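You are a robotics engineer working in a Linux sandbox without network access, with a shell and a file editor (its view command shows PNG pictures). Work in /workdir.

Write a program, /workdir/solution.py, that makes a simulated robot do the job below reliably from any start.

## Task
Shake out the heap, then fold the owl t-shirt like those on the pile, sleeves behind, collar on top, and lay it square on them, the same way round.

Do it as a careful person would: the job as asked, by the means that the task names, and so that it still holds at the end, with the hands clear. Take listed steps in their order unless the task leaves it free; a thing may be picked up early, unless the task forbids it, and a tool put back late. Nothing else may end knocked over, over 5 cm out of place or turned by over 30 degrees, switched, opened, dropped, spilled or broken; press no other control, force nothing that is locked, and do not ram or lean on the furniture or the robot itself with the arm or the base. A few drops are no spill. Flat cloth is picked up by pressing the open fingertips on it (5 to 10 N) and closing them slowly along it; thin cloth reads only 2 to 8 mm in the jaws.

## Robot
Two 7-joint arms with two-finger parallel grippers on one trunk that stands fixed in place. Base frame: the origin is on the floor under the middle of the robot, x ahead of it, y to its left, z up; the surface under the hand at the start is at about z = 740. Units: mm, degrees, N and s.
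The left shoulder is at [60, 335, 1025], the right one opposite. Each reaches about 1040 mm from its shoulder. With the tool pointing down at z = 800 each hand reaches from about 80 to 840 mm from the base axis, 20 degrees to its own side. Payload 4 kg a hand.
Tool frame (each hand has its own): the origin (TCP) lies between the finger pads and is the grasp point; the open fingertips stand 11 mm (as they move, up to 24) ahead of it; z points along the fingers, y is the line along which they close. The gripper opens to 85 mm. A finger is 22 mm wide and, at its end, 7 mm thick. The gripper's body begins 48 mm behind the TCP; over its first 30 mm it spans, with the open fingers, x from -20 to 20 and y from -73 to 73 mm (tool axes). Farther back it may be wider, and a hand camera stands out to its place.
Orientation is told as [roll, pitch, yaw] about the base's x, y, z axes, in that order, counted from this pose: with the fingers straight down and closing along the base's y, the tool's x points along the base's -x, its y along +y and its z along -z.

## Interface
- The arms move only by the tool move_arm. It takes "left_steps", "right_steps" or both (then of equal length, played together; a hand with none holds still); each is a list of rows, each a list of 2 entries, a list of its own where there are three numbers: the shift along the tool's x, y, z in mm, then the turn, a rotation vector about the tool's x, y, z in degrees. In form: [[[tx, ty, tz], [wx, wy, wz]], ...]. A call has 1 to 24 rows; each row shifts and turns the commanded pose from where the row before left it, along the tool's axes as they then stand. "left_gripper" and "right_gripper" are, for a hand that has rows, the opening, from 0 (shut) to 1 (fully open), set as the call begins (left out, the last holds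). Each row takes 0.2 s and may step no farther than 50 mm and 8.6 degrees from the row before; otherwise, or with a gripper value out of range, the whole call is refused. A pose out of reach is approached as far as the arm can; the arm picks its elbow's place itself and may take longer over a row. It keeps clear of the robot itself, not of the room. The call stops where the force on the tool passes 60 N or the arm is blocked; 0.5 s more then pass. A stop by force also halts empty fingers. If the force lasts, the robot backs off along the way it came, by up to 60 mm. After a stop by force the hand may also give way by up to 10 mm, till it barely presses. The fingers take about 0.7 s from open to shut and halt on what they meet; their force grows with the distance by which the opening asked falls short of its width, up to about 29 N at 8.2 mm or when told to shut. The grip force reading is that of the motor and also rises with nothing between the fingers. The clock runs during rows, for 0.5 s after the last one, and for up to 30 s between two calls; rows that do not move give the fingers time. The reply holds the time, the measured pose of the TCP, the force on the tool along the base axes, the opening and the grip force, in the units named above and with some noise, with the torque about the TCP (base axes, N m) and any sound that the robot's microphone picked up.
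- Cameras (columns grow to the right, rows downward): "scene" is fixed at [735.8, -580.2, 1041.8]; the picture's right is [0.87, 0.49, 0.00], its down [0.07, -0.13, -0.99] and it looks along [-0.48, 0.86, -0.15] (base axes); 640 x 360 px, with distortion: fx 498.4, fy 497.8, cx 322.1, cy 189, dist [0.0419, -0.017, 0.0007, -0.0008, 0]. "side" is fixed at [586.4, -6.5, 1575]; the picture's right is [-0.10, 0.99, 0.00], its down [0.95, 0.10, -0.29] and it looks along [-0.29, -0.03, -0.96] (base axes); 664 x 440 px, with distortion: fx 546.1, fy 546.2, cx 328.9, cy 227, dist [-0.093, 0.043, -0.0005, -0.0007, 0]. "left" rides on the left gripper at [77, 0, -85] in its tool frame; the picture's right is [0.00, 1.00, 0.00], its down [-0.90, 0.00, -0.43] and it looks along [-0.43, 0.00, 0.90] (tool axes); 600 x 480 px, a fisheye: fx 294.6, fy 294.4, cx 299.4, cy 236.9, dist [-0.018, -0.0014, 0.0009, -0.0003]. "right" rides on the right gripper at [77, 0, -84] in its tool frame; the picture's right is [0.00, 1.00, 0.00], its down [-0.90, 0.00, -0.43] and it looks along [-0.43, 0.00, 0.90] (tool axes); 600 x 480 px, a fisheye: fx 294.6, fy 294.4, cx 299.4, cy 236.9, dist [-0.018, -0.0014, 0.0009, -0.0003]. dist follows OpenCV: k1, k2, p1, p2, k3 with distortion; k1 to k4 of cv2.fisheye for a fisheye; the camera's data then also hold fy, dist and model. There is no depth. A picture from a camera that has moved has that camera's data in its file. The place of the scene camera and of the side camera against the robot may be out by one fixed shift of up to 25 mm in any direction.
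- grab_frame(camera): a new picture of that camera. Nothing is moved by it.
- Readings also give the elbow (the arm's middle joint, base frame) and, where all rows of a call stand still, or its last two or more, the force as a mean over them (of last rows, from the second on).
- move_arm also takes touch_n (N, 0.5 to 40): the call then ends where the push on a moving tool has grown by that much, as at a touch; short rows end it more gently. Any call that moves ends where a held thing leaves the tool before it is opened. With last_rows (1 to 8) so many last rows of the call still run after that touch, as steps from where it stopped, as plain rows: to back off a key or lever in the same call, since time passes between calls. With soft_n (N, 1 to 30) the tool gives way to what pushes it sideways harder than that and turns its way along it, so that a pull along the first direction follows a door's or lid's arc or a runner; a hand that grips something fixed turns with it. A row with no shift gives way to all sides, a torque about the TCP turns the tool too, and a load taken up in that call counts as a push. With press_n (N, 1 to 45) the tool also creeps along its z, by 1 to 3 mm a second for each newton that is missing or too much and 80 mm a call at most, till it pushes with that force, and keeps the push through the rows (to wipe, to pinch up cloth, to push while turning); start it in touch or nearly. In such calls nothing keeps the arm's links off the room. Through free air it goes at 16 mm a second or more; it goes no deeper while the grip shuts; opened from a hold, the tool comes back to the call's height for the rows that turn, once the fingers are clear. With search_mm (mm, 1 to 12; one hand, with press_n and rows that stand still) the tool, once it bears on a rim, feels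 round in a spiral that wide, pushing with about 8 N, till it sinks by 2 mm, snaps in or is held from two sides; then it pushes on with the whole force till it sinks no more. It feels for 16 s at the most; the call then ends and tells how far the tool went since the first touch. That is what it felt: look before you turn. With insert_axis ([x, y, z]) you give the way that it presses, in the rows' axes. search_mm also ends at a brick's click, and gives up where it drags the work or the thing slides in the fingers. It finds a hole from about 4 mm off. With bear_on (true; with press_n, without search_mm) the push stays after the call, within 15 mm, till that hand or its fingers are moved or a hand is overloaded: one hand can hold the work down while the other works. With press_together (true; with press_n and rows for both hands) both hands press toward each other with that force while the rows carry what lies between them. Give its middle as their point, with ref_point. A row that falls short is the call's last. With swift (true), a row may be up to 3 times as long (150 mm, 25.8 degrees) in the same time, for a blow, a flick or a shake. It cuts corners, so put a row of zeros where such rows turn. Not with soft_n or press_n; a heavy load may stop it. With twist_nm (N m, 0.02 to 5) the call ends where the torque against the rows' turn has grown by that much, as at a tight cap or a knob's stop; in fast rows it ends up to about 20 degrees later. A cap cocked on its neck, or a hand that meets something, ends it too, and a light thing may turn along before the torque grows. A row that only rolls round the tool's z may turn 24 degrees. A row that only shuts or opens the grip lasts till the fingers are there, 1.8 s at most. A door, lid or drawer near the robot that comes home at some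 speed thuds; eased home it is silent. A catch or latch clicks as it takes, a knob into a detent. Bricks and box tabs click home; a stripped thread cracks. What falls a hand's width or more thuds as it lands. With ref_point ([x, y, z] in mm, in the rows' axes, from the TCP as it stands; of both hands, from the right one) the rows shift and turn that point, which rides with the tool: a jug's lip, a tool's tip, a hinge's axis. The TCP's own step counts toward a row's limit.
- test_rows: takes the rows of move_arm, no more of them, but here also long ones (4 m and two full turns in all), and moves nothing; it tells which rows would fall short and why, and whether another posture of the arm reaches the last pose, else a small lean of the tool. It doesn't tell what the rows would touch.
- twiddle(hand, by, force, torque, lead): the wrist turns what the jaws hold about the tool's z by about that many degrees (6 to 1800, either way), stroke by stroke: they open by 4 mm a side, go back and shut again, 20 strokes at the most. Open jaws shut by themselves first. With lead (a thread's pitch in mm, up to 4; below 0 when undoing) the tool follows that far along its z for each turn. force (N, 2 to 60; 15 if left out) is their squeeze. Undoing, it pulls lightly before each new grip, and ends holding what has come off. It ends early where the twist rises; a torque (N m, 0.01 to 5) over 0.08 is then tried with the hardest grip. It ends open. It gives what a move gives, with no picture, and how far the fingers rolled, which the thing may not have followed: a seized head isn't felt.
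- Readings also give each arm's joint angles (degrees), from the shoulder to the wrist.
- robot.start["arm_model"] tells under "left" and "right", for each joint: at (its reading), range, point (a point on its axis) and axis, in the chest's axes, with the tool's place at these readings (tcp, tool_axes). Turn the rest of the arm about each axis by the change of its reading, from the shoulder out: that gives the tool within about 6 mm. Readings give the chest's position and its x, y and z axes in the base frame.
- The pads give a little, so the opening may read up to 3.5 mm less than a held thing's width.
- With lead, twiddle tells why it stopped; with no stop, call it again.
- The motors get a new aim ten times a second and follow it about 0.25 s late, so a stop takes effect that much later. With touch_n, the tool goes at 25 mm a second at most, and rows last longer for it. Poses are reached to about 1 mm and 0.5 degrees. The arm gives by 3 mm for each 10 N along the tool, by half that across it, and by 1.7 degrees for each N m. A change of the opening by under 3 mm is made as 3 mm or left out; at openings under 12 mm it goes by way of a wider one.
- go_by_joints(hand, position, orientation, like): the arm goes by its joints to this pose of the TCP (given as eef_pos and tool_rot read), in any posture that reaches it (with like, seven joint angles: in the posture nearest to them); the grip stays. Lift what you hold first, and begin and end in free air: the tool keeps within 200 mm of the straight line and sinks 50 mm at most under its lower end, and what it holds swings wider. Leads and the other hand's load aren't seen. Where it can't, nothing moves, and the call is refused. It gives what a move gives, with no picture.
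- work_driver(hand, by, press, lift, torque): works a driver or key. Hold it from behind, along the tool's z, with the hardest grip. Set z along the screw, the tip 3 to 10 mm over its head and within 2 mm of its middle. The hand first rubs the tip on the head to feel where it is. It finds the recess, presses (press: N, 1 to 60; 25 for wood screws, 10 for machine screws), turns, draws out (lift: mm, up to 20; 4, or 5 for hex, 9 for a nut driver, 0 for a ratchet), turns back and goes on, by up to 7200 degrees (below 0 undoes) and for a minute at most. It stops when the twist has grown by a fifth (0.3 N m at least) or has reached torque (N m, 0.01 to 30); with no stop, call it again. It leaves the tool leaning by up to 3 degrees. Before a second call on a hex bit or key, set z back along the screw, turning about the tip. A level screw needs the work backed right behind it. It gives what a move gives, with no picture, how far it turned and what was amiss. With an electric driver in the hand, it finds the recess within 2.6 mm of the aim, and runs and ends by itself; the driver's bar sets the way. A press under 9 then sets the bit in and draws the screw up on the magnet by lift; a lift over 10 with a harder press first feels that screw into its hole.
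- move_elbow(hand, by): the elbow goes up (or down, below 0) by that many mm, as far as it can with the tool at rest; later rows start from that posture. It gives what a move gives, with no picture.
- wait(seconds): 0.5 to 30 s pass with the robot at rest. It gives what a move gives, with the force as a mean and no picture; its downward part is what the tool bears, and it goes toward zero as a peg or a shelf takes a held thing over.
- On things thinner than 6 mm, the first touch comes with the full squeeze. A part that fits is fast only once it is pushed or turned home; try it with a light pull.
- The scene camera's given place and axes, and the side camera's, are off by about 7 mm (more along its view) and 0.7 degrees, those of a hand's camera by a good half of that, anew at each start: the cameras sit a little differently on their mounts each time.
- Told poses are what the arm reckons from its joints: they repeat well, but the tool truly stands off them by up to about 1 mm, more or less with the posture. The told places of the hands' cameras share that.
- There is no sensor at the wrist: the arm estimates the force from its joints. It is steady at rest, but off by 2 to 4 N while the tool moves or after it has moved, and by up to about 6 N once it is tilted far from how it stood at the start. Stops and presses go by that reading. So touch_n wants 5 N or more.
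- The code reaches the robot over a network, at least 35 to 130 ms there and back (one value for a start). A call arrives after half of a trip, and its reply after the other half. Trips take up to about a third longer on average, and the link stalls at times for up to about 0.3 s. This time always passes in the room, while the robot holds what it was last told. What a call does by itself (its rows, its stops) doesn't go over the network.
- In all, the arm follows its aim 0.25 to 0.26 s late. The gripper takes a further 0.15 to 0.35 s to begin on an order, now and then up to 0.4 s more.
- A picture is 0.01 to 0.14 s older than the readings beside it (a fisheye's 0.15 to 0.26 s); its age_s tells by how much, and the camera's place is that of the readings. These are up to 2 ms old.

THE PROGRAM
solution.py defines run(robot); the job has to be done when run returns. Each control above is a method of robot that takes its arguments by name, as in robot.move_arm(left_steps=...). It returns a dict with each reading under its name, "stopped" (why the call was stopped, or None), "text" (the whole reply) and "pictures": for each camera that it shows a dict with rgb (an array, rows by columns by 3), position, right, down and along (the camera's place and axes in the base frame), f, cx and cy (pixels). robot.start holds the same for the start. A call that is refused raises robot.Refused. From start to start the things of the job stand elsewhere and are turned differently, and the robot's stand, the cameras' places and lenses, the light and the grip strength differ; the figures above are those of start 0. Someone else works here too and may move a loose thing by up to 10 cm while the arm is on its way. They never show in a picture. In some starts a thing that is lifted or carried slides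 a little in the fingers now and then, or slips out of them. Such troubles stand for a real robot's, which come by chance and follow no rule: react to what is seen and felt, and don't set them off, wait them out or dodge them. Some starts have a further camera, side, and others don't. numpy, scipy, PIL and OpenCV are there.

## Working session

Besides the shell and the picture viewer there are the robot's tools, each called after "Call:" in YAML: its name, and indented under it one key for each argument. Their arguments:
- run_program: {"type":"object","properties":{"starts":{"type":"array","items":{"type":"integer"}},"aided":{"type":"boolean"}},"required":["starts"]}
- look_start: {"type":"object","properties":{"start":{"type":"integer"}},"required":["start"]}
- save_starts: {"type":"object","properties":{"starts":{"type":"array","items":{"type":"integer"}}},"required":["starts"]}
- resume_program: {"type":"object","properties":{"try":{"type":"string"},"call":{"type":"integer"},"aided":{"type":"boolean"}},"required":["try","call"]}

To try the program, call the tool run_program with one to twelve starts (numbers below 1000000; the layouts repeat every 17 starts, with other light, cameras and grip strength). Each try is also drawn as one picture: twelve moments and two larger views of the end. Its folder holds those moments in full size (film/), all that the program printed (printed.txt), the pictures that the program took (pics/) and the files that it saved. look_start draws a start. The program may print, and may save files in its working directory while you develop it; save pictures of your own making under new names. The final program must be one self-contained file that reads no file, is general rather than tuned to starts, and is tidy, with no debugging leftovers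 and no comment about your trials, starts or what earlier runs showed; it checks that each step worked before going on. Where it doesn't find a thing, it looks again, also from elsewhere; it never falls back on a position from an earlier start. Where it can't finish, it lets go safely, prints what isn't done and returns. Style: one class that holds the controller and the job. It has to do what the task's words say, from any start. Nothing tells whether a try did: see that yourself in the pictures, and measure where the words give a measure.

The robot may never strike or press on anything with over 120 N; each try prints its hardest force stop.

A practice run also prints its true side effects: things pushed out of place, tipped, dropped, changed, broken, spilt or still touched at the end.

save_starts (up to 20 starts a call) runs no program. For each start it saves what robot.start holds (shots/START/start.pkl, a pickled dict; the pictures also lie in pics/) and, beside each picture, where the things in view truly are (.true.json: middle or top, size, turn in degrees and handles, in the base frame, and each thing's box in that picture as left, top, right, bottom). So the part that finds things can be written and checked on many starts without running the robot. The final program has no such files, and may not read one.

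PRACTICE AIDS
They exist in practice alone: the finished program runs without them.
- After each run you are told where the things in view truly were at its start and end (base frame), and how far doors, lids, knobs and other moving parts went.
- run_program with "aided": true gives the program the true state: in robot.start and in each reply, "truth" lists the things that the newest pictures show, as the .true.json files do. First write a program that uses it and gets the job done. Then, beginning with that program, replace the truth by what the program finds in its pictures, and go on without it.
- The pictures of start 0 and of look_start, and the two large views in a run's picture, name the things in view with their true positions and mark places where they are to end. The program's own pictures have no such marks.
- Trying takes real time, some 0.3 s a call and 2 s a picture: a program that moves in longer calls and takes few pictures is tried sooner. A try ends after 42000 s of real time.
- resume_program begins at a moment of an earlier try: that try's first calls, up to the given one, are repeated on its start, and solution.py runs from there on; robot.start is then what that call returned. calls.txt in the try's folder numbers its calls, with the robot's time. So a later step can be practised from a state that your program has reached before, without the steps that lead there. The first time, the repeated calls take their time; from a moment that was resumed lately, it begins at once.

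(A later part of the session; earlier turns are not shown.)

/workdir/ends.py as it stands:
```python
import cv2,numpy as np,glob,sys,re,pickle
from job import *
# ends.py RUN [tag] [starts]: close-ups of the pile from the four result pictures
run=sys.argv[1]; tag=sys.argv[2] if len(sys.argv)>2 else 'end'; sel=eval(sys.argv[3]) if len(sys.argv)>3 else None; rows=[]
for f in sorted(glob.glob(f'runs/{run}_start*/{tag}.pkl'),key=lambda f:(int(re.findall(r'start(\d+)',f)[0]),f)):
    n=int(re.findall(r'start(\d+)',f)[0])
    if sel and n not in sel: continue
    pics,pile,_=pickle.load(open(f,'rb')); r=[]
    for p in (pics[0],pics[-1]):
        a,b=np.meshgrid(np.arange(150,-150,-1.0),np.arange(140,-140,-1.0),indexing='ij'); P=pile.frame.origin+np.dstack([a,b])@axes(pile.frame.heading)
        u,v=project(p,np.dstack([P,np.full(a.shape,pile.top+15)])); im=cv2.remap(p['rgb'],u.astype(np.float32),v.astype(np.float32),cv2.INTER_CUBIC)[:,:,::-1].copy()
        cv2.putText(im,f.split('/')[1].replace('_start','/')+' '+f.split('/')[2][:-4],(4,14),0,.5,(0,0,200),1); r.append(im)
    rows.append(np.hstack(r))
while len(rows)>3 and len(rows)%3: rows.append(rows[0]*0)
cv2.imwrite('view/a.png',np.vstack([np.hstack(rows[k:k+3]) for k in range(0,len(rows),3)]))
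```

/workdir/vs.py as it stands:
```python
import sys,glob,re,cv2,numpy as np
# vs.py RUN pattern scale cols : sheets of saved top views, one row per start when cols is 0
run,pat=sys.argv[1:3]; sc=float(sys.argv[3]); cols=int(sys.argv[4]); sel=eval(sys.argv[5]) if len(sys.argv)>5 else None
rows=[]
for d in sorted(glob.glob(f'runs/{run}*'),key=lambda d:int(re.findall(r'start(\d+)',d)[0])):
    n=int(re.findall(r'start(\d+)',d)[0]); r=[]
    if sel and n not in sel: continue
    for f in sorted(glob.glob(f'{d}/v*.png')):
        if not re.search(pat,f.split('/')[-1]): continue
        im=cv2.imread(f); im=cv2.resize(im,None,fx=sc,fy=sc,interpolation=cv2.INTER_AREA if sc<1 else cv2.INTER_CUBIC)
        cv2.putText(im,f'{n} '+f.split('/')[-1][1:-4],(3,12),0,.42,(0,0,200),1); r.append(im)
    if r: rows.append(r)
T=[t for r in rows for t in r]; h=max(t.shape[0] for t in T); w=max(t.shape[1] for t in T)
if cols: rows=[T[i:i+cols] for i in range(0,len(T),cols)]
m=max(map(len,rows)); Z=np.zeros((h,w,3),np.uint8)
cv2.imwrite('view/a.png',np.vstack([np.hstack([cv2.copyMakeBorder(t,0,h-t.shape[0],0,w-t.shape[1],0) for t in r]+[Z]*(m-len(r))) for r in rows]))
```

Call:
run_program:
  starts: [21,34,35,36,37,38,40,43,44,46,48,50]
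  aided: true

```text
start 21: the program ran to its end; ended at 430 s after 233 calls; force stops 0; side effects: none; picture: runs/017_start21/film.png
truly, at the start (base frame, mm): owl t-shirt middle [672.0, 290.0, 772.0], its own corners (two of the hem, then the upper outer ends) [[751.0, 297.0, 741.0], [679.0, 287.0, 741.0], [619.0, 387.0, 741.0], [730.0, 215.0, 741.0]], the middle of its top edge [588.0, 309.0, 745.0], 21% lying open; folded t-shirt middle [633.0, -27.0, 777.0], turned -90.0 degrees; folded t-shirt middle [643.0, -24.0, 756.0], turned -93.0 degrees; pressing mat middle [638.0, -22.0, 743.0], turned -92.0 degrees
truly, at the end (base frame, mm): owl t-shirt middle [630.0, -19.0, 806.0], its own corners (two of the hem, then the upper outer ends) [[721.0, 31.0, 793.0], [691.0, -76.0, 789.0], [648.0, -87.0, 813.0], [673.0, 58.0, 812.0]], the middle of its top edge [728.0, -27.0, 789.0], 27% lying open; light box case middle [750.0, -570.0, 802.0], turned -90.0 degrees; tree layer middle [726.0, -365.0, 799.0], turned -90.0 degrees; battery light bar middle [679.0, -365.0, 757.0], turned -90.0 degrees

start 34: the program ran to its end; ended at 253 s after 144 calls; force stops 0; side effects: none; picture: runs/017_start34/film.png
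truly, at the start (base frame, mm): owl t-shirt middle [508.0, -49.0, 772.0], its own corners (two of the hem, then the upper outer ends) [[584.0, -27.0, 741.0], [515.0, -51.0, 741.0], [438.0, 37.0, 741.0], [578.0, -112.0, 741.0]], the middle of its top edge [421.0, -45.0, 745.0], 21% lying open; folded t-shirt middle [520.0, -324.0, 777.0], turned -79.0 degrees; folded t-shirt middle [530.0, -312.0, 756.0], turned -81.0 degrees; pressing mat middle [524.0, -319.0, 743.0], turned -80.0 degrees
truly, at the end (base frame, mm): owl t-shirt middle [498.0, -329.0, 804.0], its own corners (two of the hem, then the upper outer ends) [[579.0, -233.0, 802.0], [568.0, -343.0, 795.0], [541.0, -371.0, 808.0], [515.0, -313.0, 802.0]], the middle of its top edge [605.0, -310.0, 789.0], 28% lying open; tree layer middle [626.0, -665.0, 799.0], turned -90.0 degrees; battery light bar middle [579.0, -665.0, 757.0], turned -90.0 degrees; folded t-shirt middle [520.0, -324.0, 777.0], turned -79.0 degrees; scalloped mount middle [674.0, -665.0, 799.0], turned -90.0 degrees; folded t-shirt middle [530.0, -312.0, 756.0], turned -81.0 degrees; pressing mat middle [524.0, -319.0, 743.0], turned -80.0 degrees; grass layer middle [725.0, -665.0, 799.0], turned -90.0 degrees; sky layer middle [770.0, -665.0, 799.0], turned -90.0 degrees

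start 35: the program ran to its end; ended at 1022 s after 536 calls; force stops 0; side effects: none; picture: runs/017_start35/film.png
truly, at the start (base frame, mm): owl t-shirt middle [620.0, -271.0, 772.0], its own corners (two of the hem, then the upper outer ends) [[699.0, -266.0, 741.0], [627.0, -275.0, 741.0], [570.0, -173.0, 741.0], [676.0, -348.0, 741.0]], the middle of its top edge [536.0, -249.0, 745.0], 20% lying open; folded t-shirt middle [564.0, -610.0, 777.0], turned -102.0 degrees; folded t-shirt middle [574.0, -612.0, 756.0], turned -105.0 degrees; pressing mat middle [570.0, -607.0, 743.0], turned -103.0 degrees
truly, at the end (base frame, mm): owl t-shirt middle [563.0, -614.0, 801.0], its own corners (two of the hem, then the upper outer ends) [[648.0, -529.0, 772.0], [605.0, -698.0, 798.0], [615.0, -665.0, 789.0], [582.0, -576.0, 804.0]], the middle of its top edge [671.0, -624.0, 792.0], 33% lying open; folded t-shirt middle [564.0, -611.0, 777.0], turned -102.0 degrees; folded t-shirt middle [574.0, -612.0, 756.0], turned -105.0 degrees; pressing mat middle [570.0, -607.0, 743.0], turned -103.0 degrees

start 36: the program ran to its end; ended at 287 s after 143 calls; force stops 0; side effects: none; picture: runs/017_start36/film.png
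truly, at the start (base frame, mm): owl t-shirt middle [509.0, 179.0, 772.0], its own corners (two of the hem, then the upper outer ends) [[587.0, 196.0, 741.0], [517.0, 176.0, 741.0], [445.0, 268.0, 741.0], [576.0, 111.0, 741.0]], the middle of its top edge [423.0, 188.0, 745.0], 21% lying open; folded t-shirt middle [468.0, -236.0, 777.0], turned -115.0 degrees; folded t-shirt middle [477.0, -232.0, 756.0], turned -118.0 degrees; pressing mat middle [475.0, -234.0, 743.0], turned -116.0 degrees
truly, at the end (base frame, mm): owl t-shirt middle [451.0, -222.0, 803.0], its own corners (two of the hem, then the upper outer ends) [[541.0, -224.0, 791.0], [510.0, -293.0, 792.0], [453.0, -264.0, 805.0], [492.0, -231.0, 794.0]], the middle of its top edge [551.0, -271.0, 789.0], 29% lying open; tree layer middle [576.0, -515.0, 799.0], turned -90.0 degrees; scalloped mount middle [624.0, -515.0, 799.0], turned -90.0 degrees; battery light bar middle [529.0, -515.0, 757.0], turned -90.0 degrees; grass layer middle [675.0, -515.0, 799.0], turned -90.0 degrees; light box case middle [600.0, -720.0, 802.0], turned -90.0 degrees; sky layer middle [720.0, -515.0, 799.0], turned -90.0 degrees; folded t-shirt middle [468.0, -236.0, 777.0], turned -115.0 degrees; folded t-shirt middle [477.0, -232.0, 756.0], turned -118.0 degrees; pressing mat middle [475.0, -234.0, 743.0], turned -116.0 degrees

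start 37: the program ran to its end; ended at 255 s after 141 calls; force stops 0; side effects: none; picture: runs/017_start37/film.png
truly, at the start (base frame, mm): owl t-shirt middle [615.0, -40.0, 772.0], its own corners (two of the hem, then the upper outer ends) [[694.0, -51.0, 741.0], [621.0, -44.0, 741.0], [586.0, 67.0, 741.0], [654.0, -126.0, 741.0]], the middle of its top edge [538.0, -1.0, 745.0], 20% lying open; folded t-shirt middle [604.0, -255.0, 777.0], turned -107.0 degrees; folded t-shirt middle [613.0, -253.0, 756.0], turned -110.0 degrees; pressing mat middle [610.0, -252.0, 743.0], turned -108.0 degrees
truly, at the end (base frame, mm): owl t-shirt middle [574.0, -235.0, 801.0], its own corners (two of the hem, then the upper outer ends) [[694.0, -149.0, 758.0], [615.0, -279.0, 797.0], [593.0, -266.0, 814.0], [598.0, -227.0, 800.0]], the middle of its top edge [682.0, -277.0, 789.0], 31% lying open; tree layer middle [676.0, -615.0, 799.0], turned -90.0 degrees; battery light bar middle [629.0, -615.0, 757.0], turned -90.0 degrees; scalloped mount middle [723.0, -615.0, 799.0], turned -90.0 degrees; grass layer middle [774.0, -615.0, 799.0], turned -90.0 degrees; folded t-shirt middle [603.0, -248.0, 777.0], turned -106.0 degrees

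start 38: the program ran to its end; ended at 360 s after 181 calls; force stops 0; side effects: none; picture: runs/017_start38/film.png
truly, at the start (base frame, mm): owl t-shirt middle [672.0, 290.0, 772.0], its own corners (two of the hem, then the upper outer ends) [[751.0, 297.0, 741.0], [679.0, 286.0, 741.0], [619.0, 386.0, 741.0], [730.0, 215.0, 741.0]], the middle of its top edge [588.0, 309.0, 745.0], 21% lying open; folded t-shirt middle [633.0, -27.0, 777.0], turned -90.0 degrees; folded t-shirt middle [643.0, -25.0, 756.0], turned -93.0 degrees; pressing mat middle [638.0, -23.0, 743.0], turned -92.0 degrees
truly, at the end (base frame, mm): owl t-shirt middle [622.0, -25.0, 805.0], its own corners (two of the hem, then the upper outer ends) [[708.0, 39.0, 797.0], [683.0, -75.0, 797.0], [665.0, -55.0, 805.0], [657.0, 12.0, 806.0]], the middle of its top edge [728.0, -29.0, 791.0], 28% lying open; light box case middle [750.0, -570.0, 802.0], turned -90.0 degrees; tree layer middle [726.0, -365.0, 799.0], turned -90.0 degrees; battery light bar middle [679.0, -365.0, 757.0], turned -90.0 degrees

start 40: the program ran to its end; ended at 278 s after 140 calls; force stops 0; side effects: none; picture: runs/017_start40/film.png
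truly, at the start (base frame, mm): owl t-shirt middle [481.0, 535.0, 772.0], its own corners (two of the hem, then the upper outer ends) [[556.0, 510.0, 741.0], [486.0, 530.0, 741.0], [472.0, 646.0, 741.0], [503.0, 444.0, 741.0]], the middle of its top edge [411.0, 588.0, 745.0], 20% lying open; folded t-shirt middle [449.0, 108.0, 777.0], turned -85.0 degrees; folded t-shirt middle [461.0, 116.0, 756.0], turned -87.0 degrees; pressing mat middle [453.0, 113.0, 743.0], turned -86.0 degrees; tree layer middle [576.0, -115.0, 799.0], turned -90.0 degrees; scalloped mount middle [623.0, -115.0, 799.0], turned -90.0 degrees; battery light bar middle [529.0, -115.0, 757.0], turned -90.0 degrees; grass layer middle [674.0, -115.0, 799.0], turned -90.0 degrees; sky layer middle [720.0, -115.0, 799.0], turned -90.0 degrees
truly, at the end (base frame, mm): owl t-shirt middle [415.0, 109.0, 805.0], its own corners (two of the hem, then the upper outer ends) [[505.0, 173.0, 796.0], [468.0, 53.0, 798.0], [454.0, 69.0, 815.0], [448.0, 142.0, 797.0]], the middle of its top edge [522.0, 117.0, 789.0], 28% lying open; light box case middle [600.0, -320.0, 802.0], turned -90.0 degrees

start 43: the program ran to its end; ended at 266 s after 138 calls; force stops 0; side effects: none; picture: runs/017_start43/film.png
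truly, at the start (base frame, mm): owl t-shirt middle [494.0, -12.0, 772.0], its own corners (two of the hem, then the upper outer ends) [[572.0, 4.0, 741.0], [501.0, -14.0, 741.0], [431.0, 79.0, 741.0], [560.0, -80.0, 741.0]], the middle of its top edge [408.0, -1.0, 745.0], 21% lying open; folded t-shirt middle [408.0, -265.0, 777.0], turned -96.0 degrees; folded t-shirt middle [418.0, -268.0, 756.0], turned -99.0 degrees; pressing mat middle [413.0, -261.0, 743.0], turned -97.0 degrees
truly, at the end (base frame, mm): owl t-shirt middle [398.0, -266.0, 805.0], its own corners (two of the hem, then the upper outer ends) [[492.0, -227.0, 792.0], [455.0, -304.0, 794.0], [440.0, -335.0, 801.0], [433.0, -236.0, 798.0]], the middle of its top edge [502.0, -282.0, 789.0], 29% lying open; tree layer middle [576.0, -615.0, 799.0], turned -90.0 degrees; scalloped mount middle [623.0, -615.0, 799.0], turned -90.0 degrees; battery light bar middle [529.0, -615.0, 757.0], turned -90.0 degrees; grass layer middle [674.0, -615.0, 799.0], turned -90.0 degrees; sky layer middle [720.0, -615.0, 799.0], turned -90.0 degrees; folded t-shirt middle [408.0, -265.0, 777.0], turned -96.0 degrees; folded t-shirt middle [418.0, -268.0, 756.0], turned -99.0 degrees; light box case middle [600.0, -820.0, 802.0], turned -90.0 degrees; pressing mat middle [413.0, -261.0, 743.0], turned -97.0 degrees

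start 44: the program ran to its end; ended at 267 s after 144 calls; force stops 0; side effects: none; picture: runs/017_start44/film.png
truly, at the start (base frame, mm): owl t-shirt middle [508.0, 107.0, 772.0], its own corners (two of the hem, then the upper outer ends) [[586.0, 121.0, 741.0], [515.0, 104.0, 741.0], [447.0, 198.0, 741.0], [572.0, 37.0, 741.0]], the middle of its top edge [422.0, 118.0, 745.0], 20% lying open; folded t-shirt middle [382.0, -241.0, 777.0], turned -87.0 degrees; folded t-shirt middle [393.0, -235.0, 756.0], turned -90.0 degrees; pressing mat middle [387.0, -236.0, 743.0], turned -88.0 degrees
truly, at the end (base frame, mm): owl t-shirt middle [365.0, -247.0, 804.0], its own corners (two of the hem, then the upper outer ends) [[449.0, -200.0, 798.0], [431.0, -291.0, 793.0], [408.0, -297.0, 819.0], [389.0, -192.0, 804.0]], the middle of its top edge [471.0, -238.0, 789.0], 29% lying open; tree layer middle [526.0, -565.0, 799.0], turned -90.0 degrees; scalloped mount middle [574.0, -565.0, 799.0], turned -90.0 degrees; battery light bar middle [479.0, -565.0, 757.0], turned -90.0 degrees; grass layer middle [625.0, -565.0, 799.0], turned -90.0 degrees; sky layer middle [670.0, -565.0, 799.0], turned -90.0 degrees; light box case middle [550.0, -770.0, 802.0], turned -90.0 degrees; folded t-shirt middle [382.0, -241.0, 777.0], turned -87.0 degrees; folded t-shirt middle [393.0, -235.0, 756.0], turned -90.0 degrees

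start 46: the program ran to its end; ended at 248 s after 138 calls; force stops 0; side effects: none; picture: runs/017_start46/film.png
truly, at the start (base frame, mm): owl t-shirt middle [577.0, 16.0, 772.0], its own corners (two of the hem, then the upper outer ends) [[656.0, 21.0, 741.0], [584.0, 12.0, 741.0], [527.0, 114.0, 741.0], [633.0, -61.0, 741.0]], the middle of its top edge [493.0, 37.0, 745.0], 21% lying open; folded t-shirt middle [506.0, -305.0, 777.0], turned -88.0 degrees; folded t-shirt middle [516.0, -300.0, 756.0], turned -91.0 degrees; pressing mat middle [511.0, -300.0, 743.0], turned -90.0 degrees
truly, at the end (base frame, mm): owl t-shirt middle [500.0, -302.0, 804.0], its own corners (two of the hem, then the upper outer ends) [[564.0, -252.0, 789.0], [574.0, -351.0, 794.0], [550.0, -339.0, 817.0], [505.0, -255.0, 805.0]], the middle of its top edge [609.0, -313.0, 789.0], 29% lying open; tree layer middle [626.0, -565.0, 799.0], turned -90.0 degrees; battery light bar middle [579.0, -565.0, 757.0], turned -90.0 degrees; scalloped mount middle [673.0, -565.0, 799.0], turned -90.0 degrees; folded t-shirt middle [506.0, -305.0, 777.0], turned -88.0 degrees; grass layer middle [724.0, -565.0, 799.0], turned -90.0 degrees; folded t-shirt middle [516.0, -300.0, 756.0], turned -91.0 degrees; pressing mat middle [511.0, -300.0, 743.0], turned -90.0 degrees; light box case middle [650.0, -770.0, 802.0], turned -90.0 degrees; sky layer middle [770.0, -565.0, 799.0], turned -90.0 degrees

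start 48: the program ran to its end; ended at 294 s after 162 calls; force stops 0; side effects: none; picture: runs/017_start48/film.png
truly, at the start (base frame, mm): owl t-shirt middle [449.0, 189.0, 772.0], its own corners (two of the hem, then the upper outer ends) [[526.0, 170.0, 741.0], [454.0, 184.0, 741.0], [430.0, 298.0, 741.0], [479.0, 99.0, 741.0]], the middle of its top edge [375.0, 235.0, 745.0], 21% lying open; folded t-shirt middle [429.0, -120.0, 777.0], turned -87.0 degrees; folded t-shirt middle [440.0, -114.0, 756.0], turned -89.0 degrees; pressing mat middle [434.0, -115.0, 743.0], turned -88.0 degrees
truly, at the end (base frame, mm): owl t-shirt middle [401.0, -120.0, 801.0], its own corners (two of the hem, then the upper outer ends) [[467.0, -59.0, 799.0], [488.0, -164.0, 792.0], [443.0, -165.0, 809.0], [410.0, -58.0, 806.0]], the middle of its top edge [514.0, -121.0, 789.0], 30% lying open; tree layer middle [526.0, -465.0, 799.0], turned -90.0 degrees; scalloped mount middle [573.0, -465.0, 799.0], turned -90.0 degrees; battery light bar middle [479.0, -465.0, 757.0], turned -90.0 degrees; light box case middle [550.0, -670.0, 802.0], turned -90.0 degrees; grass layer middle [624.0, -465.0, 799.0], turned -90.0 degrees; sky layer middle [670.0, -465.0, 799.0], turned -90.0 degrees

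start 50: the program ran to its end; ended at 254 s after 139 calls; force stops 0; side effects: none; picture: runs/017_start50/film.png
truly, at the start (base frame, mm): owl t-shirt middle [530.0, 7.0, 772.0], its own corners (two of the hem, then the upper outer ends) [[609.0, 8.0, 741.0], [536.0, 3.0, 741.0], [485.0, 108.0, 741.0], [581.0, -72.0, 741.0]], the middle of its top edge [447.0, 34.0, 745.0], 21% lying open; folded t-shirt middle [471.0, -298.0, 777.0], turned -86.0 degrees; folded t-shirt middle [483.0, -291.0, 756.0], turned -89.0 degrees; pressing mat middle [476.0, -293.0, 743.0], turned -87.0 degrees
truly, at the end (base frame, mm): owl t-shirt middle [455.0, -294.0, 803.0], its own corners (two of the hem, then the upper outer ends) [[524.0, -238.0, 794.0], [526.0, -330.0, 797.0], [502.0, -330.0, 809.0], [485.0, -258.0, 806.0]], the middle of its top edge [567.0, -301.0, 789.0], 28% lying open; tree layer middle [576.0, -565.0, 799.0], turned -90.0 degrees; scalloped mount middle [624.0, -565.0, 799.0], turned -90.0 degrees; battery light bar middle [529.0, -565.0, 757.0], turned -90.0 degrees; grass layer middle [675.0, -565.0, 799.0], turned -90.0 degrees; folded t-shirt middle [471.0, -298.0, 777.0], turned -86.0 degrees; sky layer middle [720.0, -565.0, 799.0], turned -90.0 degrees; light box case middle [600.0, -770.0, 802.0], turned -90.0 degrees; folded t-shirt middle [483.0, -291.0, 756.0], turned -89.0 degrees; pressing mat middle [476.0, -293.0, 743.0], turned -87.0 degrees
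```

```bash
cd /workdir; for d in runs/017_start*; do echo "== $d"; grep -h "VARIANT\|# strip\|# packet\|END\|FLAW\|PUTDOWN\|one:\|Beginning\|widest\|UNWIND" $d/printed.txt | sed 's/(\[[^)]*)//' | cut -c1-190; done; sed -i "s#runs/{run}_start\*/{tag}.pkl#runs/{run}_start*/{tag}*.pkl#" ends.py; python ends.py 017
```

```text
== runs/017_start21
VARIANT FOLD_CREEP=19 23:54:11
   # strip  [79, 85, 86, 87, 99] [-67, -81, -88, -91, -95] len 431 collar [-0.1, -5.2]
   # widest 99.0
   # packet  [87, 93, 99, 98] [-96, -90, -93, -91] len 211 collar False
   END hem [[90, 55], [60, -52]] cuffs [[17, -63], [42, 82]] neck [97, -3] 789.0 box [[-106, -80], [87, -99], [105, 89], [-77, 107]] top 832.0
   # END owl [-16.2, 10.6] 39.4 -4.6 [-2.0, 9.0, -5.0, 9.0] [5.0, 3.0, 2.0, 5.0]
Done: the shirt lies folded on the pile.
== runs/017_start34
VARIANT pass 23:54:11
   # strip  [73, 83, 86, 89, 93] [-71, -80, -88, -88, -95] len 433 collar [-0.0, 6.4]
   # widest 95.1
   # packet  [88, 89, 92, 95] [-86, -89, -94, -94] len 211 collar [-1.0, 8.8]
   END hem [[78, 74], [46, -32]] cuffs [[14, -54], [0, 8]] neck [88, -7] 789.0 box [[-101, 86], [-120, -84], [78, -105], [86, 89]] top 826.0
   # END owl [-35.3, -3.7] 35.9 0.5 [-3.0, 4.0, 12.0, 9.0] [7.0, 4.0, 2.0, 6.0]
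Done: the shirt lies folded on the pile.
== runs/017_start35
VARIANT pass 23:54:30
   # strip  [82, 93, 97, 101, 103] [-81, -91, -97, -100, -101] len 439 collar [-0.0, 1.4]
   # widest 103.5
   # packet  [100, 101, 100, 101] [-96, -101, -103, -100] len 216 collar False
   END hem [[77, 96], [67, -73]] cuffs [[37, -76], [1, 63]] neck [103, -19] 792.0 box [[-102, -97], [92, -113], [99, 88], [-96, 97]] top 830.0
   # END owl [-14.3, -6.3] 40.2 -3.7 [3.0, 26.0, -2.0, 18.0] [8.0, 8.0, 5.0, 2.0]
   PUTDOWN Setback('a part of the shirt sticks out') 
Beginning again: a part of the shirt sticks out.
   # strip  [77, 92, 98, 102, 105] [-88, -93, -98, -101, -108] len 434 collar [-0.1, 4.3]
   # widest 107.8
   # packet  [107, 106, 104, 102] [-100, -105, -109, -110] len 222 collar [-4.6, -3.0]
   END hem [[64, 95], [56, -79]] cuffs [[59, -45], [9, 36]] neck [106, 7] 792.0 box [[-109, -104], [104, -95], [86, 114], [-104, 91]] top 824.0
   # END owl [-8.1, -0.1] 38.7 3.0 [2.0, 25.0, 2.0, 17.0] [6.0, 6.0, 7.0, 5.0]
   PUTDOWN Setback('a part of the shirt sticks out') 
Not done: a part of the shirt sticks out.
== runs/017_start36
VARIANT LAY_SHORT=16;SLEEVE_TUCK=8 23:54:11
   # UNWIND left [141.8, -23.7, 136.1, 62.4, -3.9, 98.8, -3.9] [-26.9, 18.5, 1.8, 83.2, -0.7, 78.4, 1.5] None
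   # strip  [73, 83, 91, 92, 97] [-76, -84, -90, -93, -97] len 437 collar [-0.1, 8.9]
   # widest 98.4
   # packet  [92, 98, 99, 99] [-92, -96, -99, -98] len 213 collar [-1.1, 8.6]
   END hem [[62, 39], [62, -37]] cuffs [[-2, -33], [20, 13]] neck [90, 0] 789.0 box [[-109, -86], [82, -95], [77, 106], [-112, 87]] top 825.0
   # END owl [-30.2, 1.8] 37.6 2.5 [3.0, 15.0, 4.0, 7.0] [8.0, 8.0, 1.0, 4.0]
Done: the shirt lies folded on the pile.
== runs/017_start37
VARIANT LAY_SHORT=16;SLEEVE_TUCK=8 23:54:29
   # strip  [77, 84, 89, 91, 95] [-71, -82, -90, -90, -95] len 430 collar [-0.0, -2.1]
   # widest 96.2
   # packet  [89, 94, 97, 101] [-95, -93, -94, -93] len 223 collar [-9.2, 1.4]
   END hem [[62, 116], [20, -30]] cuffs [[-4, -24], [-10, 15]] neck [84, -10] 789.0 box [[-137, -74], [66, -115], [69, 112], [-114, 91]] top 823.0
   # END owl [-36.1, 4.2] 34.7 -1.4 [-5.0, 22.0, 22.0, 19.0] [8.0, 13.0, 4.0, 8.0]
Done: the shirt lies folded on the pile.
== runs/017_start38
VARIANT FOLD_CREEP=19 23:54:30
   # strip  [75, 85, 91, 93, 99] [-73, -86, -91, -94, -96] len 431 collar [0.1, 6.2]
   # widest 98.8
   # UNWIND right [19.5, 50.2, -65.4, 29.4, -143.1, -89.6, 128.7] [-27.2, 18.4, 1.3, 83.4, -0.6, 78.1, 1.4] None
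   # packet  [89, 94, 97, 102] [-95, -97, -96, -93] len 206 collar False
   END hem [[76, 63], [52, -51]] cuffs [[34, -31], [25, 36]] neck [96, -5] 791.0 box [[-104, 88], [-103, -80], [81, -112], [96, 96]] top 826.0
   # END owl [-22.9, 0.7] 38.0 -3.6 [-7.0, 7.0, -5.0, 13.0] [7.0, 2.0, 1.0, 5.0]
Done: the shirt lies folded on the pile.
== runs/017_start40
VARIANT pass 23:54:11
   # strip  [72, 82, 89, 93, 97] [-70, -84, -88, -93, -94] len 430 collar [0.0, 3.7]
   # widest 98.0
   # packet  [95, 94, 96, 96] [-93, -96, -98, -93] len 214 collar False
   END hem [[64, 56], [16, -61]] cuffs [[3, -43], [4, 30]] neck [76, -2] 789.0 box [[-126, 83], [-116, -90], [72, -90], [58, 104]] top 832.0
   # END owl [-42.0, -3.8] 41.5 2.6 [-5.0, 13.0, 15.0, 2.0] [9.0, 8.0, 1.0, 4.0]
Done: the shirt lies folded on the pile.
== runs/017_start43
VARIANT pass 23:54:09
   # strip  [74, 84, 90, 96, 99] [-74, -82, -91, -93, -102] len 432 collar [-0.0, -2.0]
   # widest 101.6
   # packet  [95, 97, 98, 100] [-94, -97, -100, -98] len 213 collar False
   END hem [[81, 44], [52, -36]] cuffs [[40, -69], [24, 29]] neck [97, -10] 789.0 box [[-113, -76], [91, -103], [92, 91], [-99, 91]] top 834.0
   # END owl [-19.7, 1.3] 40.9 0.1 [-1.0, 2.0, -0.0, 11.0] [8.0, 2.0, 2.0, 3.0]
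Done: the shirt lies folded on the pile.
== runs/017_start44
VARIANT LAY_SHORT=16;SLEEVE_TUCK=8 23:54:11
   # strip  [74, 86, 93, 93, 94] [-81, -89, -92, -91, -96] len 431 collar [-0.0, 3.3]
   # widest 96.1
   # packet  [102, 96, 90, 89] [-88, -94, -101, -105] len 214 collar [-3.0, -10.9]
   END hem [[70, 35], [47, -55]] cuffs [[24, -60], [11, 46]] neck [90, -5] 789.0 box [[-119, 76], [-115, -97], [84, -99], [85, 101]] top 832.0
   # END owl [-29.5, -2.5] 38.7 2.2 [-6.0, 6.0, 5.0, 10.0] [7.0, 3.0, 2.0, 6.0]
Done: the shirt lies folded on the pile.
== runs/017_start46
VARIANT FOLD_CREEP=19 23:54:30
   # strip  [80, 88, 92, 94, 99] [-78, -88, -92, -93, -100] len 440 collar [-0.1, 3.9]
   # widest 100.5
   # packet  [95, 96, 96, 100] [-93, -95, -98, -100] len 216 collar [-1.9, 3.6]
   END hem [[61, 49], [69, -50]] cuffs [[45, -38], [2, 48]] neck [105, -13] 789.0 box [[-107, -89], [96, -102], [101, 96], [-98, 95]] top 828.0
   # END owl [-10.6, 0.1] 39.3 -1.8 [6.0, 12.0, -1.0, 11.0] [8.0, 4.0, 1.0, 2.0]
Done: the shirt lies folded on the pile.
== runs/017_start48
VARIANT pass 23:54:30
   # strip  [80, 90, 95, 96, 103] [-79, -91, -95, -96, -100] len 434 collar [-0.1, 6.3]
   # widest 103.2
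   # packet  [97, 97, 99, 101] [-96, -96, -100, -101] len 213 collar False
   END hem [[44, 56], [58, -50]] cuffs [[13, -48], [-13, 61]] neck [87, -8] 789.0 box [[-121, 89], [-121, -93], [74, -103], [87, 86]] top 822.0
   # END owl [-35.5, -3.9] 31.0 -0.3 [-5.0, 10.0, 15.0, 12.0] [8.0, 5.0, 1.0, 6.0]
Done: the shirt lies folded on the pile.
== runs/017_start50
VARIANT LAY_SHORT=16;SLEEVE_TUCK=8 23:54:30
   # strip  [73, 83, 87, 86, 96] [-66, -77, -89, -91, -92] len 423 collar [-0.0, 11.8]
   # widest 96.1
   # packet  [86, 92, 95, 98] [-93, -92, -91, -88] len 207 collar False
   END hem [[58, 54], [52, -38]] cuffs [[28, -36], [17, 37]] neck [96, -12] 789.0 box [[-107, 90], [-117, -77], [86, -100], [84, 98]] top 826.0
   # END owl [-24.6, 0.6] 37.3 -0.1 [-4.0, 12.0, 6.0, 7.0] [5.0, 6.0, 3.0, 3.0]
Done: the shirt lies folded on the pile.
```

View /workdir/view/a.png

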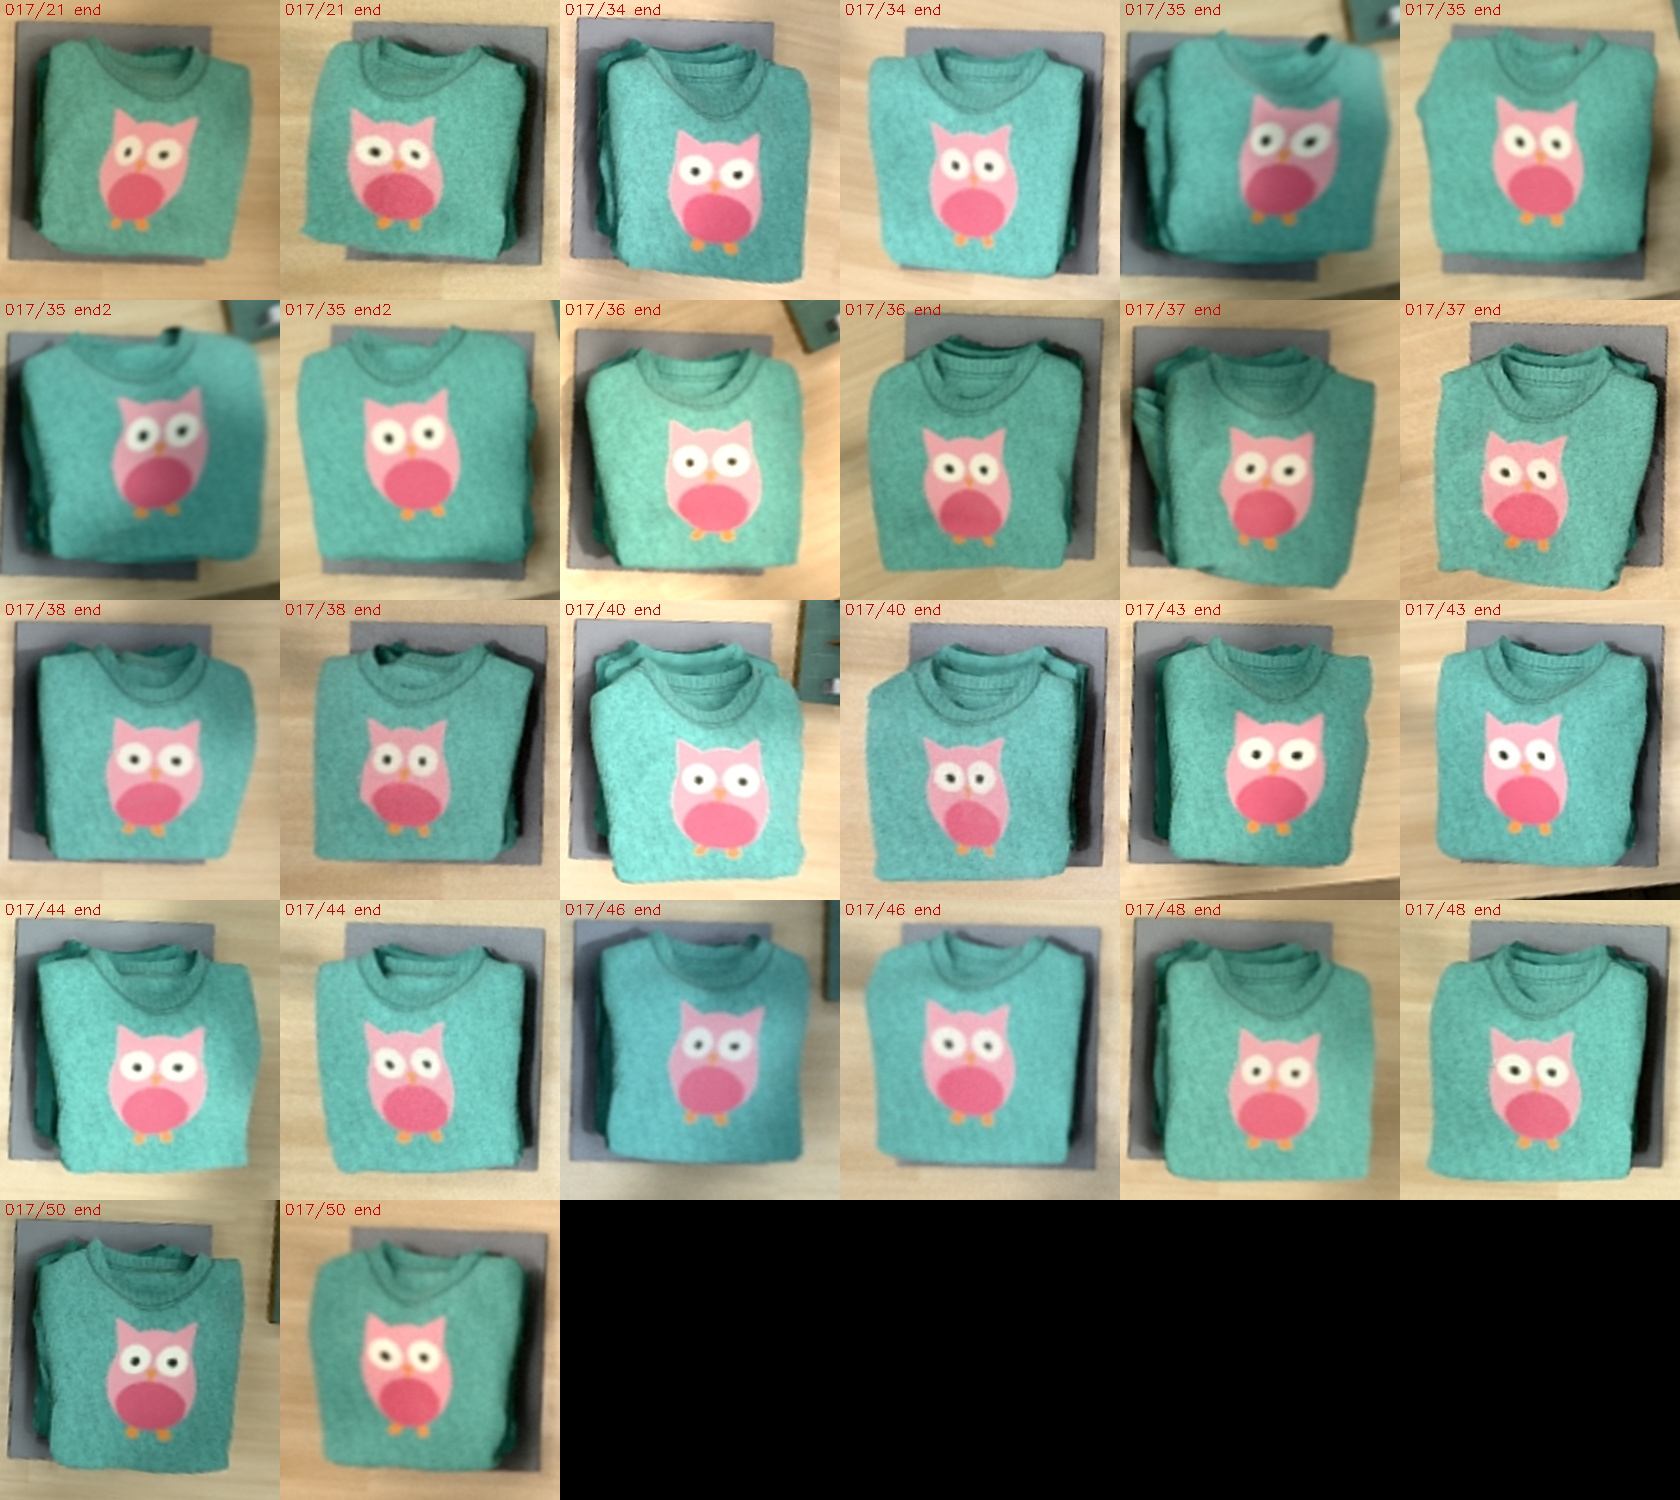

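```bash
cd /workdir && for d in runs/017_start*; do echo $d $(grep -h "# pile" $d/printed.txt | sed 's/# pile//' | cut -c1-60 | tr '\n' '|') $(grep -c "# hem" $d/printed.txt); done; grep -h "# hem\|plan cost\|# flat\|PUTD\|   !" runs/017_start35/printed.txt | cut -c1-130; python vs.py 017 '.' 0.6 10 "[35]"
```

```text
runs/017_start21 ([630.0, -24.0], -0.1) 783.3 226.7 190.0 bench ([650.0, | ([631.0, -24.0], 0.1) 783.3 227.5 190.0 bench ([650.0, 3| 8
runs/017_start34 ([517.0, -321.0], 11.3) 784.5 230.6 192.7 bench ([550.0,| ([517.0, -320.0], 11.3) 784.5 230.8 192.6 bench ([550.0,| 3
runs/017_start35 ([566.0, -608.0], -11.2) 776.4 238.9 199.4 bench ([650.0| ([566.0, -610.0], -11.3) 776.4 238.1 200.2 bench ([650.0| ([566.0, -609.0], -11.5) 776.4 238.1 200.1 bench ([650.0| 20
runs/017_start36 ([468.0, -234.0], -24.1) 784.6 227.8 190.8 bench ([510.0| ([468.0, -234.0], -23.9) 784.6 227.8 190.5 bench ([510.0| 3
runs/017_start37 ([604.0, -252.0], -16.8) 779.3 228.6 190.5 bench ([610.0| ([603.0, -245.0], -15.5) 779.3 229.4 189.7 bench ([610.0| 3
runs/017_start38 ([631.0, -24.0], -0.4) 780.9 228.5 190.0 bench ([650.0, | ([632.0, -24.0], -0.3) 780.9 229.5 189.7 bench ([650.0, | 5
runs/017_start40 ([446.0, 112.0], 5.2) 784.5 229.0 190.3 bench ([510.0, 4| ([447.0, 112.0], 5.2) 784.5 229.6 190.4 bench ([510.0, 4| 3
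runs/017_start43 ([407.0, -262.0], -5.8) 780.2 230.5 191.4 bench ([510.0,| ([407.0, -263.0], -5.4) 780.2 231.3 192.3 bench ([510.0,| 3
runs/017_start44 ([381.0, -238.0], 2.9) 777.1 233.2 193.8 bench ([480.0, | ([381.0, -239.0], 3.4) 777.1 233.9 194.6 bench ([480.0, | 3
runs/017_start46 ([504.0, -303.0], 1.6) 784.7 232.6 194.1 bench ([550.0, | ([504.0, -303.0], 1.5) 784.7 232.6 193.5 bench ([550.0, | 3
runs/017_start48 ([427.0, -118.0], 3.2) 780.5 231.3 192.2 bench ([460.0, | ([427.0, -118.0], 3.5) 780.5 231.7 191.9 bench ([460.0, | 4
runs/017_start50 ([470.0, -296.0], 4.5) 777.8 228.1 189.8 bench ([510.0, | ([471.0, -296.0], 4.7) 777.8 228.1 189.7 bench ([510.0, | 3
   # hem 77 ([663.0, -211.0], -128.0) False None area 29072
   plan cost 40 cpu 0.7 {'right': [688, -359, 742, 211, 0, 0], 'left': [571, -167, 742, 186, 2, 0]}
   plan cost 43 cpu 0.4 {'right': [688, -359, 742, 211, 0, 0], 'left': [571, -167, 742, 186, 2, 0]}
     ! stopped in row 16 (left hand): the force on the tool changed by as much as was asked; the commanded pose now lies on the ro
   # hem 6 ([598.0, 20.0], -84.0) True None area 106524
   plan cost 118 cpu 0.4 {'left': [862, -254, 752, 133, 41, -44], 'right': [393, -273, 742, 112, 0, 0]}
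     ! stopped in row 7 (right hand): the force on the tool changed by as much as was asked; the commanded pose now lies on the ro
   # hem 9 ([718.0, -83.0], 176.0) False None area 95924
   plan cost 13 cpu 0.6 {'right': [688, -232, 742, 176, 0, 0], 'left': [707, 56, 742, 176, 0, 0]}
     ! stopped in row 3 (left hand): the force on the tool changed by as much as was asked; the commanded pose now lies on the row
   # hem 5 ([866.0, -98.0], 178.0) False 434.9 area 141136
   # flat ([431.0, -87.0], 178.9) [161, 159, 158, 202, 185] [-159, -161, -161, -204, -174] len 439 collar [0.0, 0.0]
   plan cost 47 cpu 0.2 {'right': [851, 50, 748, 179, 36, -1]}
   plan cost 0 cpu 0.2 {'right': [564, 90, 742, 179, 0, 0]}
   plan cost 31 cpu 0.2 {'right': [857, -232, 746, 179, 24, 0]}
   plan cost 0 cpu 0.1 {'right': [552, -259, 742, 179, 0, 0]}
   plan cost 127 cpu 0.4 {'right': [869, -158, 747, 224, 19, 18], 'left': [868, -26, 748, 134, 25, -26]}
   plan cost 369 cpu 0.7 {'right': [638, -169, 746, 247, 0, 0], 'left': [648, -16, 756, 89, -2, -60]}
   PUTDOWN Setback('a part of the shirt sticks out') 
   plan cost 10 cpu 0.1 {'right': [595, -615, 780, 169, 0, 0]}
     ! stopped in row 11 (right hand): the force on the tool changed by as much as was asked; the commanded pose now lies on the r
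   # hem 72 ([731.0, -90.0], 172.0) False None area 27816
   plan cost 82 cpu 0.6 {'right': [520, -82, 742, 104, 0, 0], 'left': [734, -30, 747, 111, 9, -24]}
   plan cost 53 cpu 0.7 {'right': [520, -82, 742, 284, 0, 0], 'left': [734, -30, 747, 111, 9, -24]}
     ! stopped in row 5 (right hand): the force on the tool changed by as much as was asked; the commanded pose now lies on the ro
   # hem 42 ([571.0, -295.0], 94.0) False None area 57280
   plan cost 145 cpu 0.4 {'right': [437, -287, 742, 94, 0, 0], 'left': [736, -265, 752, 94, 4, -60]}
   # hem 24 ([707.0, 97.0], -84.0) True None area 92048
   plan cost 278 cpu 0.5 {'left': [855, -248, 752, 116, 26, -54], 'right': [636, -223, 742, 106, 0, 0]}
     ! stopped in row 2 (right hand): the force on the tool changed by as much as was asked; the commanded pose now lies on the ro
   # hem 19 ([579.0, 59.0], -80.0) False None area 67112
   plan cost 104 cpu 0.4 {'right': [730, 58, 745, 180, 14, 0], 'left': [450, 10, 747, 280, 5, -28]}
   # hem 34 ([889.0, -60.0], -176.0) False None area 75520
   plan cost 58 cpu 0.4 {'right': [875, -234, 746, 184, 20, 1], 'left': [852, 84, 746, 184, 24, 2]}
     ! stopped in row 4 (right hand): the force on the tool changed by as much as was asked; the commanded pose now lies on the ro
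   # hem 40 ([877.0, -61.0], -178.0) False None area 84420
   plan cost 18 cpu 0.5 {'right': [752, -236, 742, 160, 0, 0], 'left': [675, 135, 742, 210, 0, 0]}
     ! stopped in row 7 (left hand): the force on the tool changed by as much as was asked; the commanded pose now lies on the row
   # hem 70 ([445.0, -117.0], 4.0) False None area 71920
   plan cost 42 cpu 0.4 {'right': [515, -326, 742, 179, 0, 0], 'left': [490, 96, 742, 186, -2, 0]}
   plan cost 39 cpu 0.4 {'right': [515, -326, 742, 179, 0, 0], 'left': [490, 96, 742, 186, -2, 0]}
     ! stopped in row 7 (right hand): the force on the tool changed by as much as was asked; the commanded pose now lies on the ro
   # hem 66 ([540.0, -148.0], -42.0) False None area 55712
   plan cost 55 cpu 0.4 {'right': [681, -302, 742, 212, 0, 0], 'left': [422, -261, 747, 109, 8, -25]}
   plan cost 110 cpu 0.3 {'right': [681, -302, 746, 234, 13, 18], 'left': [422, -261, 742, 244, 0, 0]}
     ! stopped in row 4 (left hand): the force on the tool changed by as much as was asked; the commanded pose now lies on the row
   # hem 29 ([641.0, -272.0], 92.0) False None area 72992
   plan cost 302 cpu 0.3 {'right': [505, -259, 742, 92, 0, 0], 'left': [775, -230, 752, 92, 2, -60]}
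     ! stopped in row 3 (left hand): the force on the tool changed by as much as was asked; the commanded pose now lies on the row
   # hem 30 ([852.0, -72.0], -174.0) False None area 96512
   plan cost 49 cpu 0.4 {'right': [855, -233, 745, 186, 16, 2], 'left': [812, 46, 746, 186, 20, 2]}
     ! stopped in row 3 (left hand): the force on the tool changed by as much as was asked; the commanded pose now lies on the row
   # hem 21 ([872.0, -80.0], -180.0) False None area 95492
   plan cost 18 cpu 0.5 {'right': [665, -216, 742, 155, 0, 0], 'left': [584, 119, 742, 211, 0, 0]}
     ! stopped in row 6 (left hand): the force on the tool changed by as much as was asked; the commanded pose now lies on the row
   # hem 34 ([700.0, -143.0], 172.0) False None area 88488
   plan cost 15 cpu 0.4 {'right': [658, -279, 742, 172, 0, 0], 'left': [697, 4, 742, 172, 2, 0]}
     ! stopped in row 4 (right hand): the force on the tool changed by as much as was asked; the commanded pose now lies on the ro
   # hem 22 ([741.0, 100.0], -96.0) False None area 92704
   plan cost 413 cpu 0.4 {'right': [861, 68, 752, 264, 6, 60], 'left': [609, 91, 742, 264, 0, 0]}
     ! stopped in row 3 (right hand): the force on the tool changed by as much as was asked; the commanded pose now lies on the ro
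   # hem 24 ([493.0, -107.0], -2.0) False None area 114536
   plan cost 791 cpu 0.4 {'left': [859, 54, 746, 170, 24, -4], 'right': [803, -280, 744, 320, 6, -5]}
   plan cost 65 cpu 0.5 {'left': [859, 54, 747, 148, 22, -14], 'right': [803, -280, 743, 185, 6, 0]}
     ! stopped in row 6 (left hand): the force on the tool changed by as much as was asked; the commanded pose now lies on the row
   # hem 17 ([585.0, 70.0], -82.0) False None area 120964
   plan cost 80 cpu 0.4 {'right': [721, 67, 750, 278, -6, 46], 'left': [436, 26, 742, 278, 0, 0]}
     ! stopped in row 4 (left hand): the force on the tool changed by as much as was asked; the commanded pose now lies on the row
   # hem 18 ([867.0, -69.0], -176.0) False 426.0 area 136460
   # flat ([444.0, -113.0], -173.7) [147, 154, 156, 207, 183] [-151, -152, -154, -228, -165] len 440 collar [-0.3, 1.5]
   plan cost 44 cpu 0.1 {'right': [842, 72, 748, 186, 34, 4]}
   plan cost 0 cpu 0.1 {'right': [547, 95, 742, 186, 0, 0]}
   plan cost 31 cpu 0.1 {'right': [862, -202, 746, 186, 24, 3]}
   plan cost 0 cpu 0.1 {'right': [587, -271, 742, 186, 0, 0]}
   plan cost 125 cpu 0.2 {'right': [867, -124, 747, 230, 18, 21], 'left': [859, 7, 748, 140, 23, -19]}
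   plan cost 368 cpu 0.4 {'right': [658, -166, 746, 253, 0, 0], 'left': [650, -7, 756, 95, 5, -60]}
   PUTDOWN Setback('a part of the shirt sticks out') 
```

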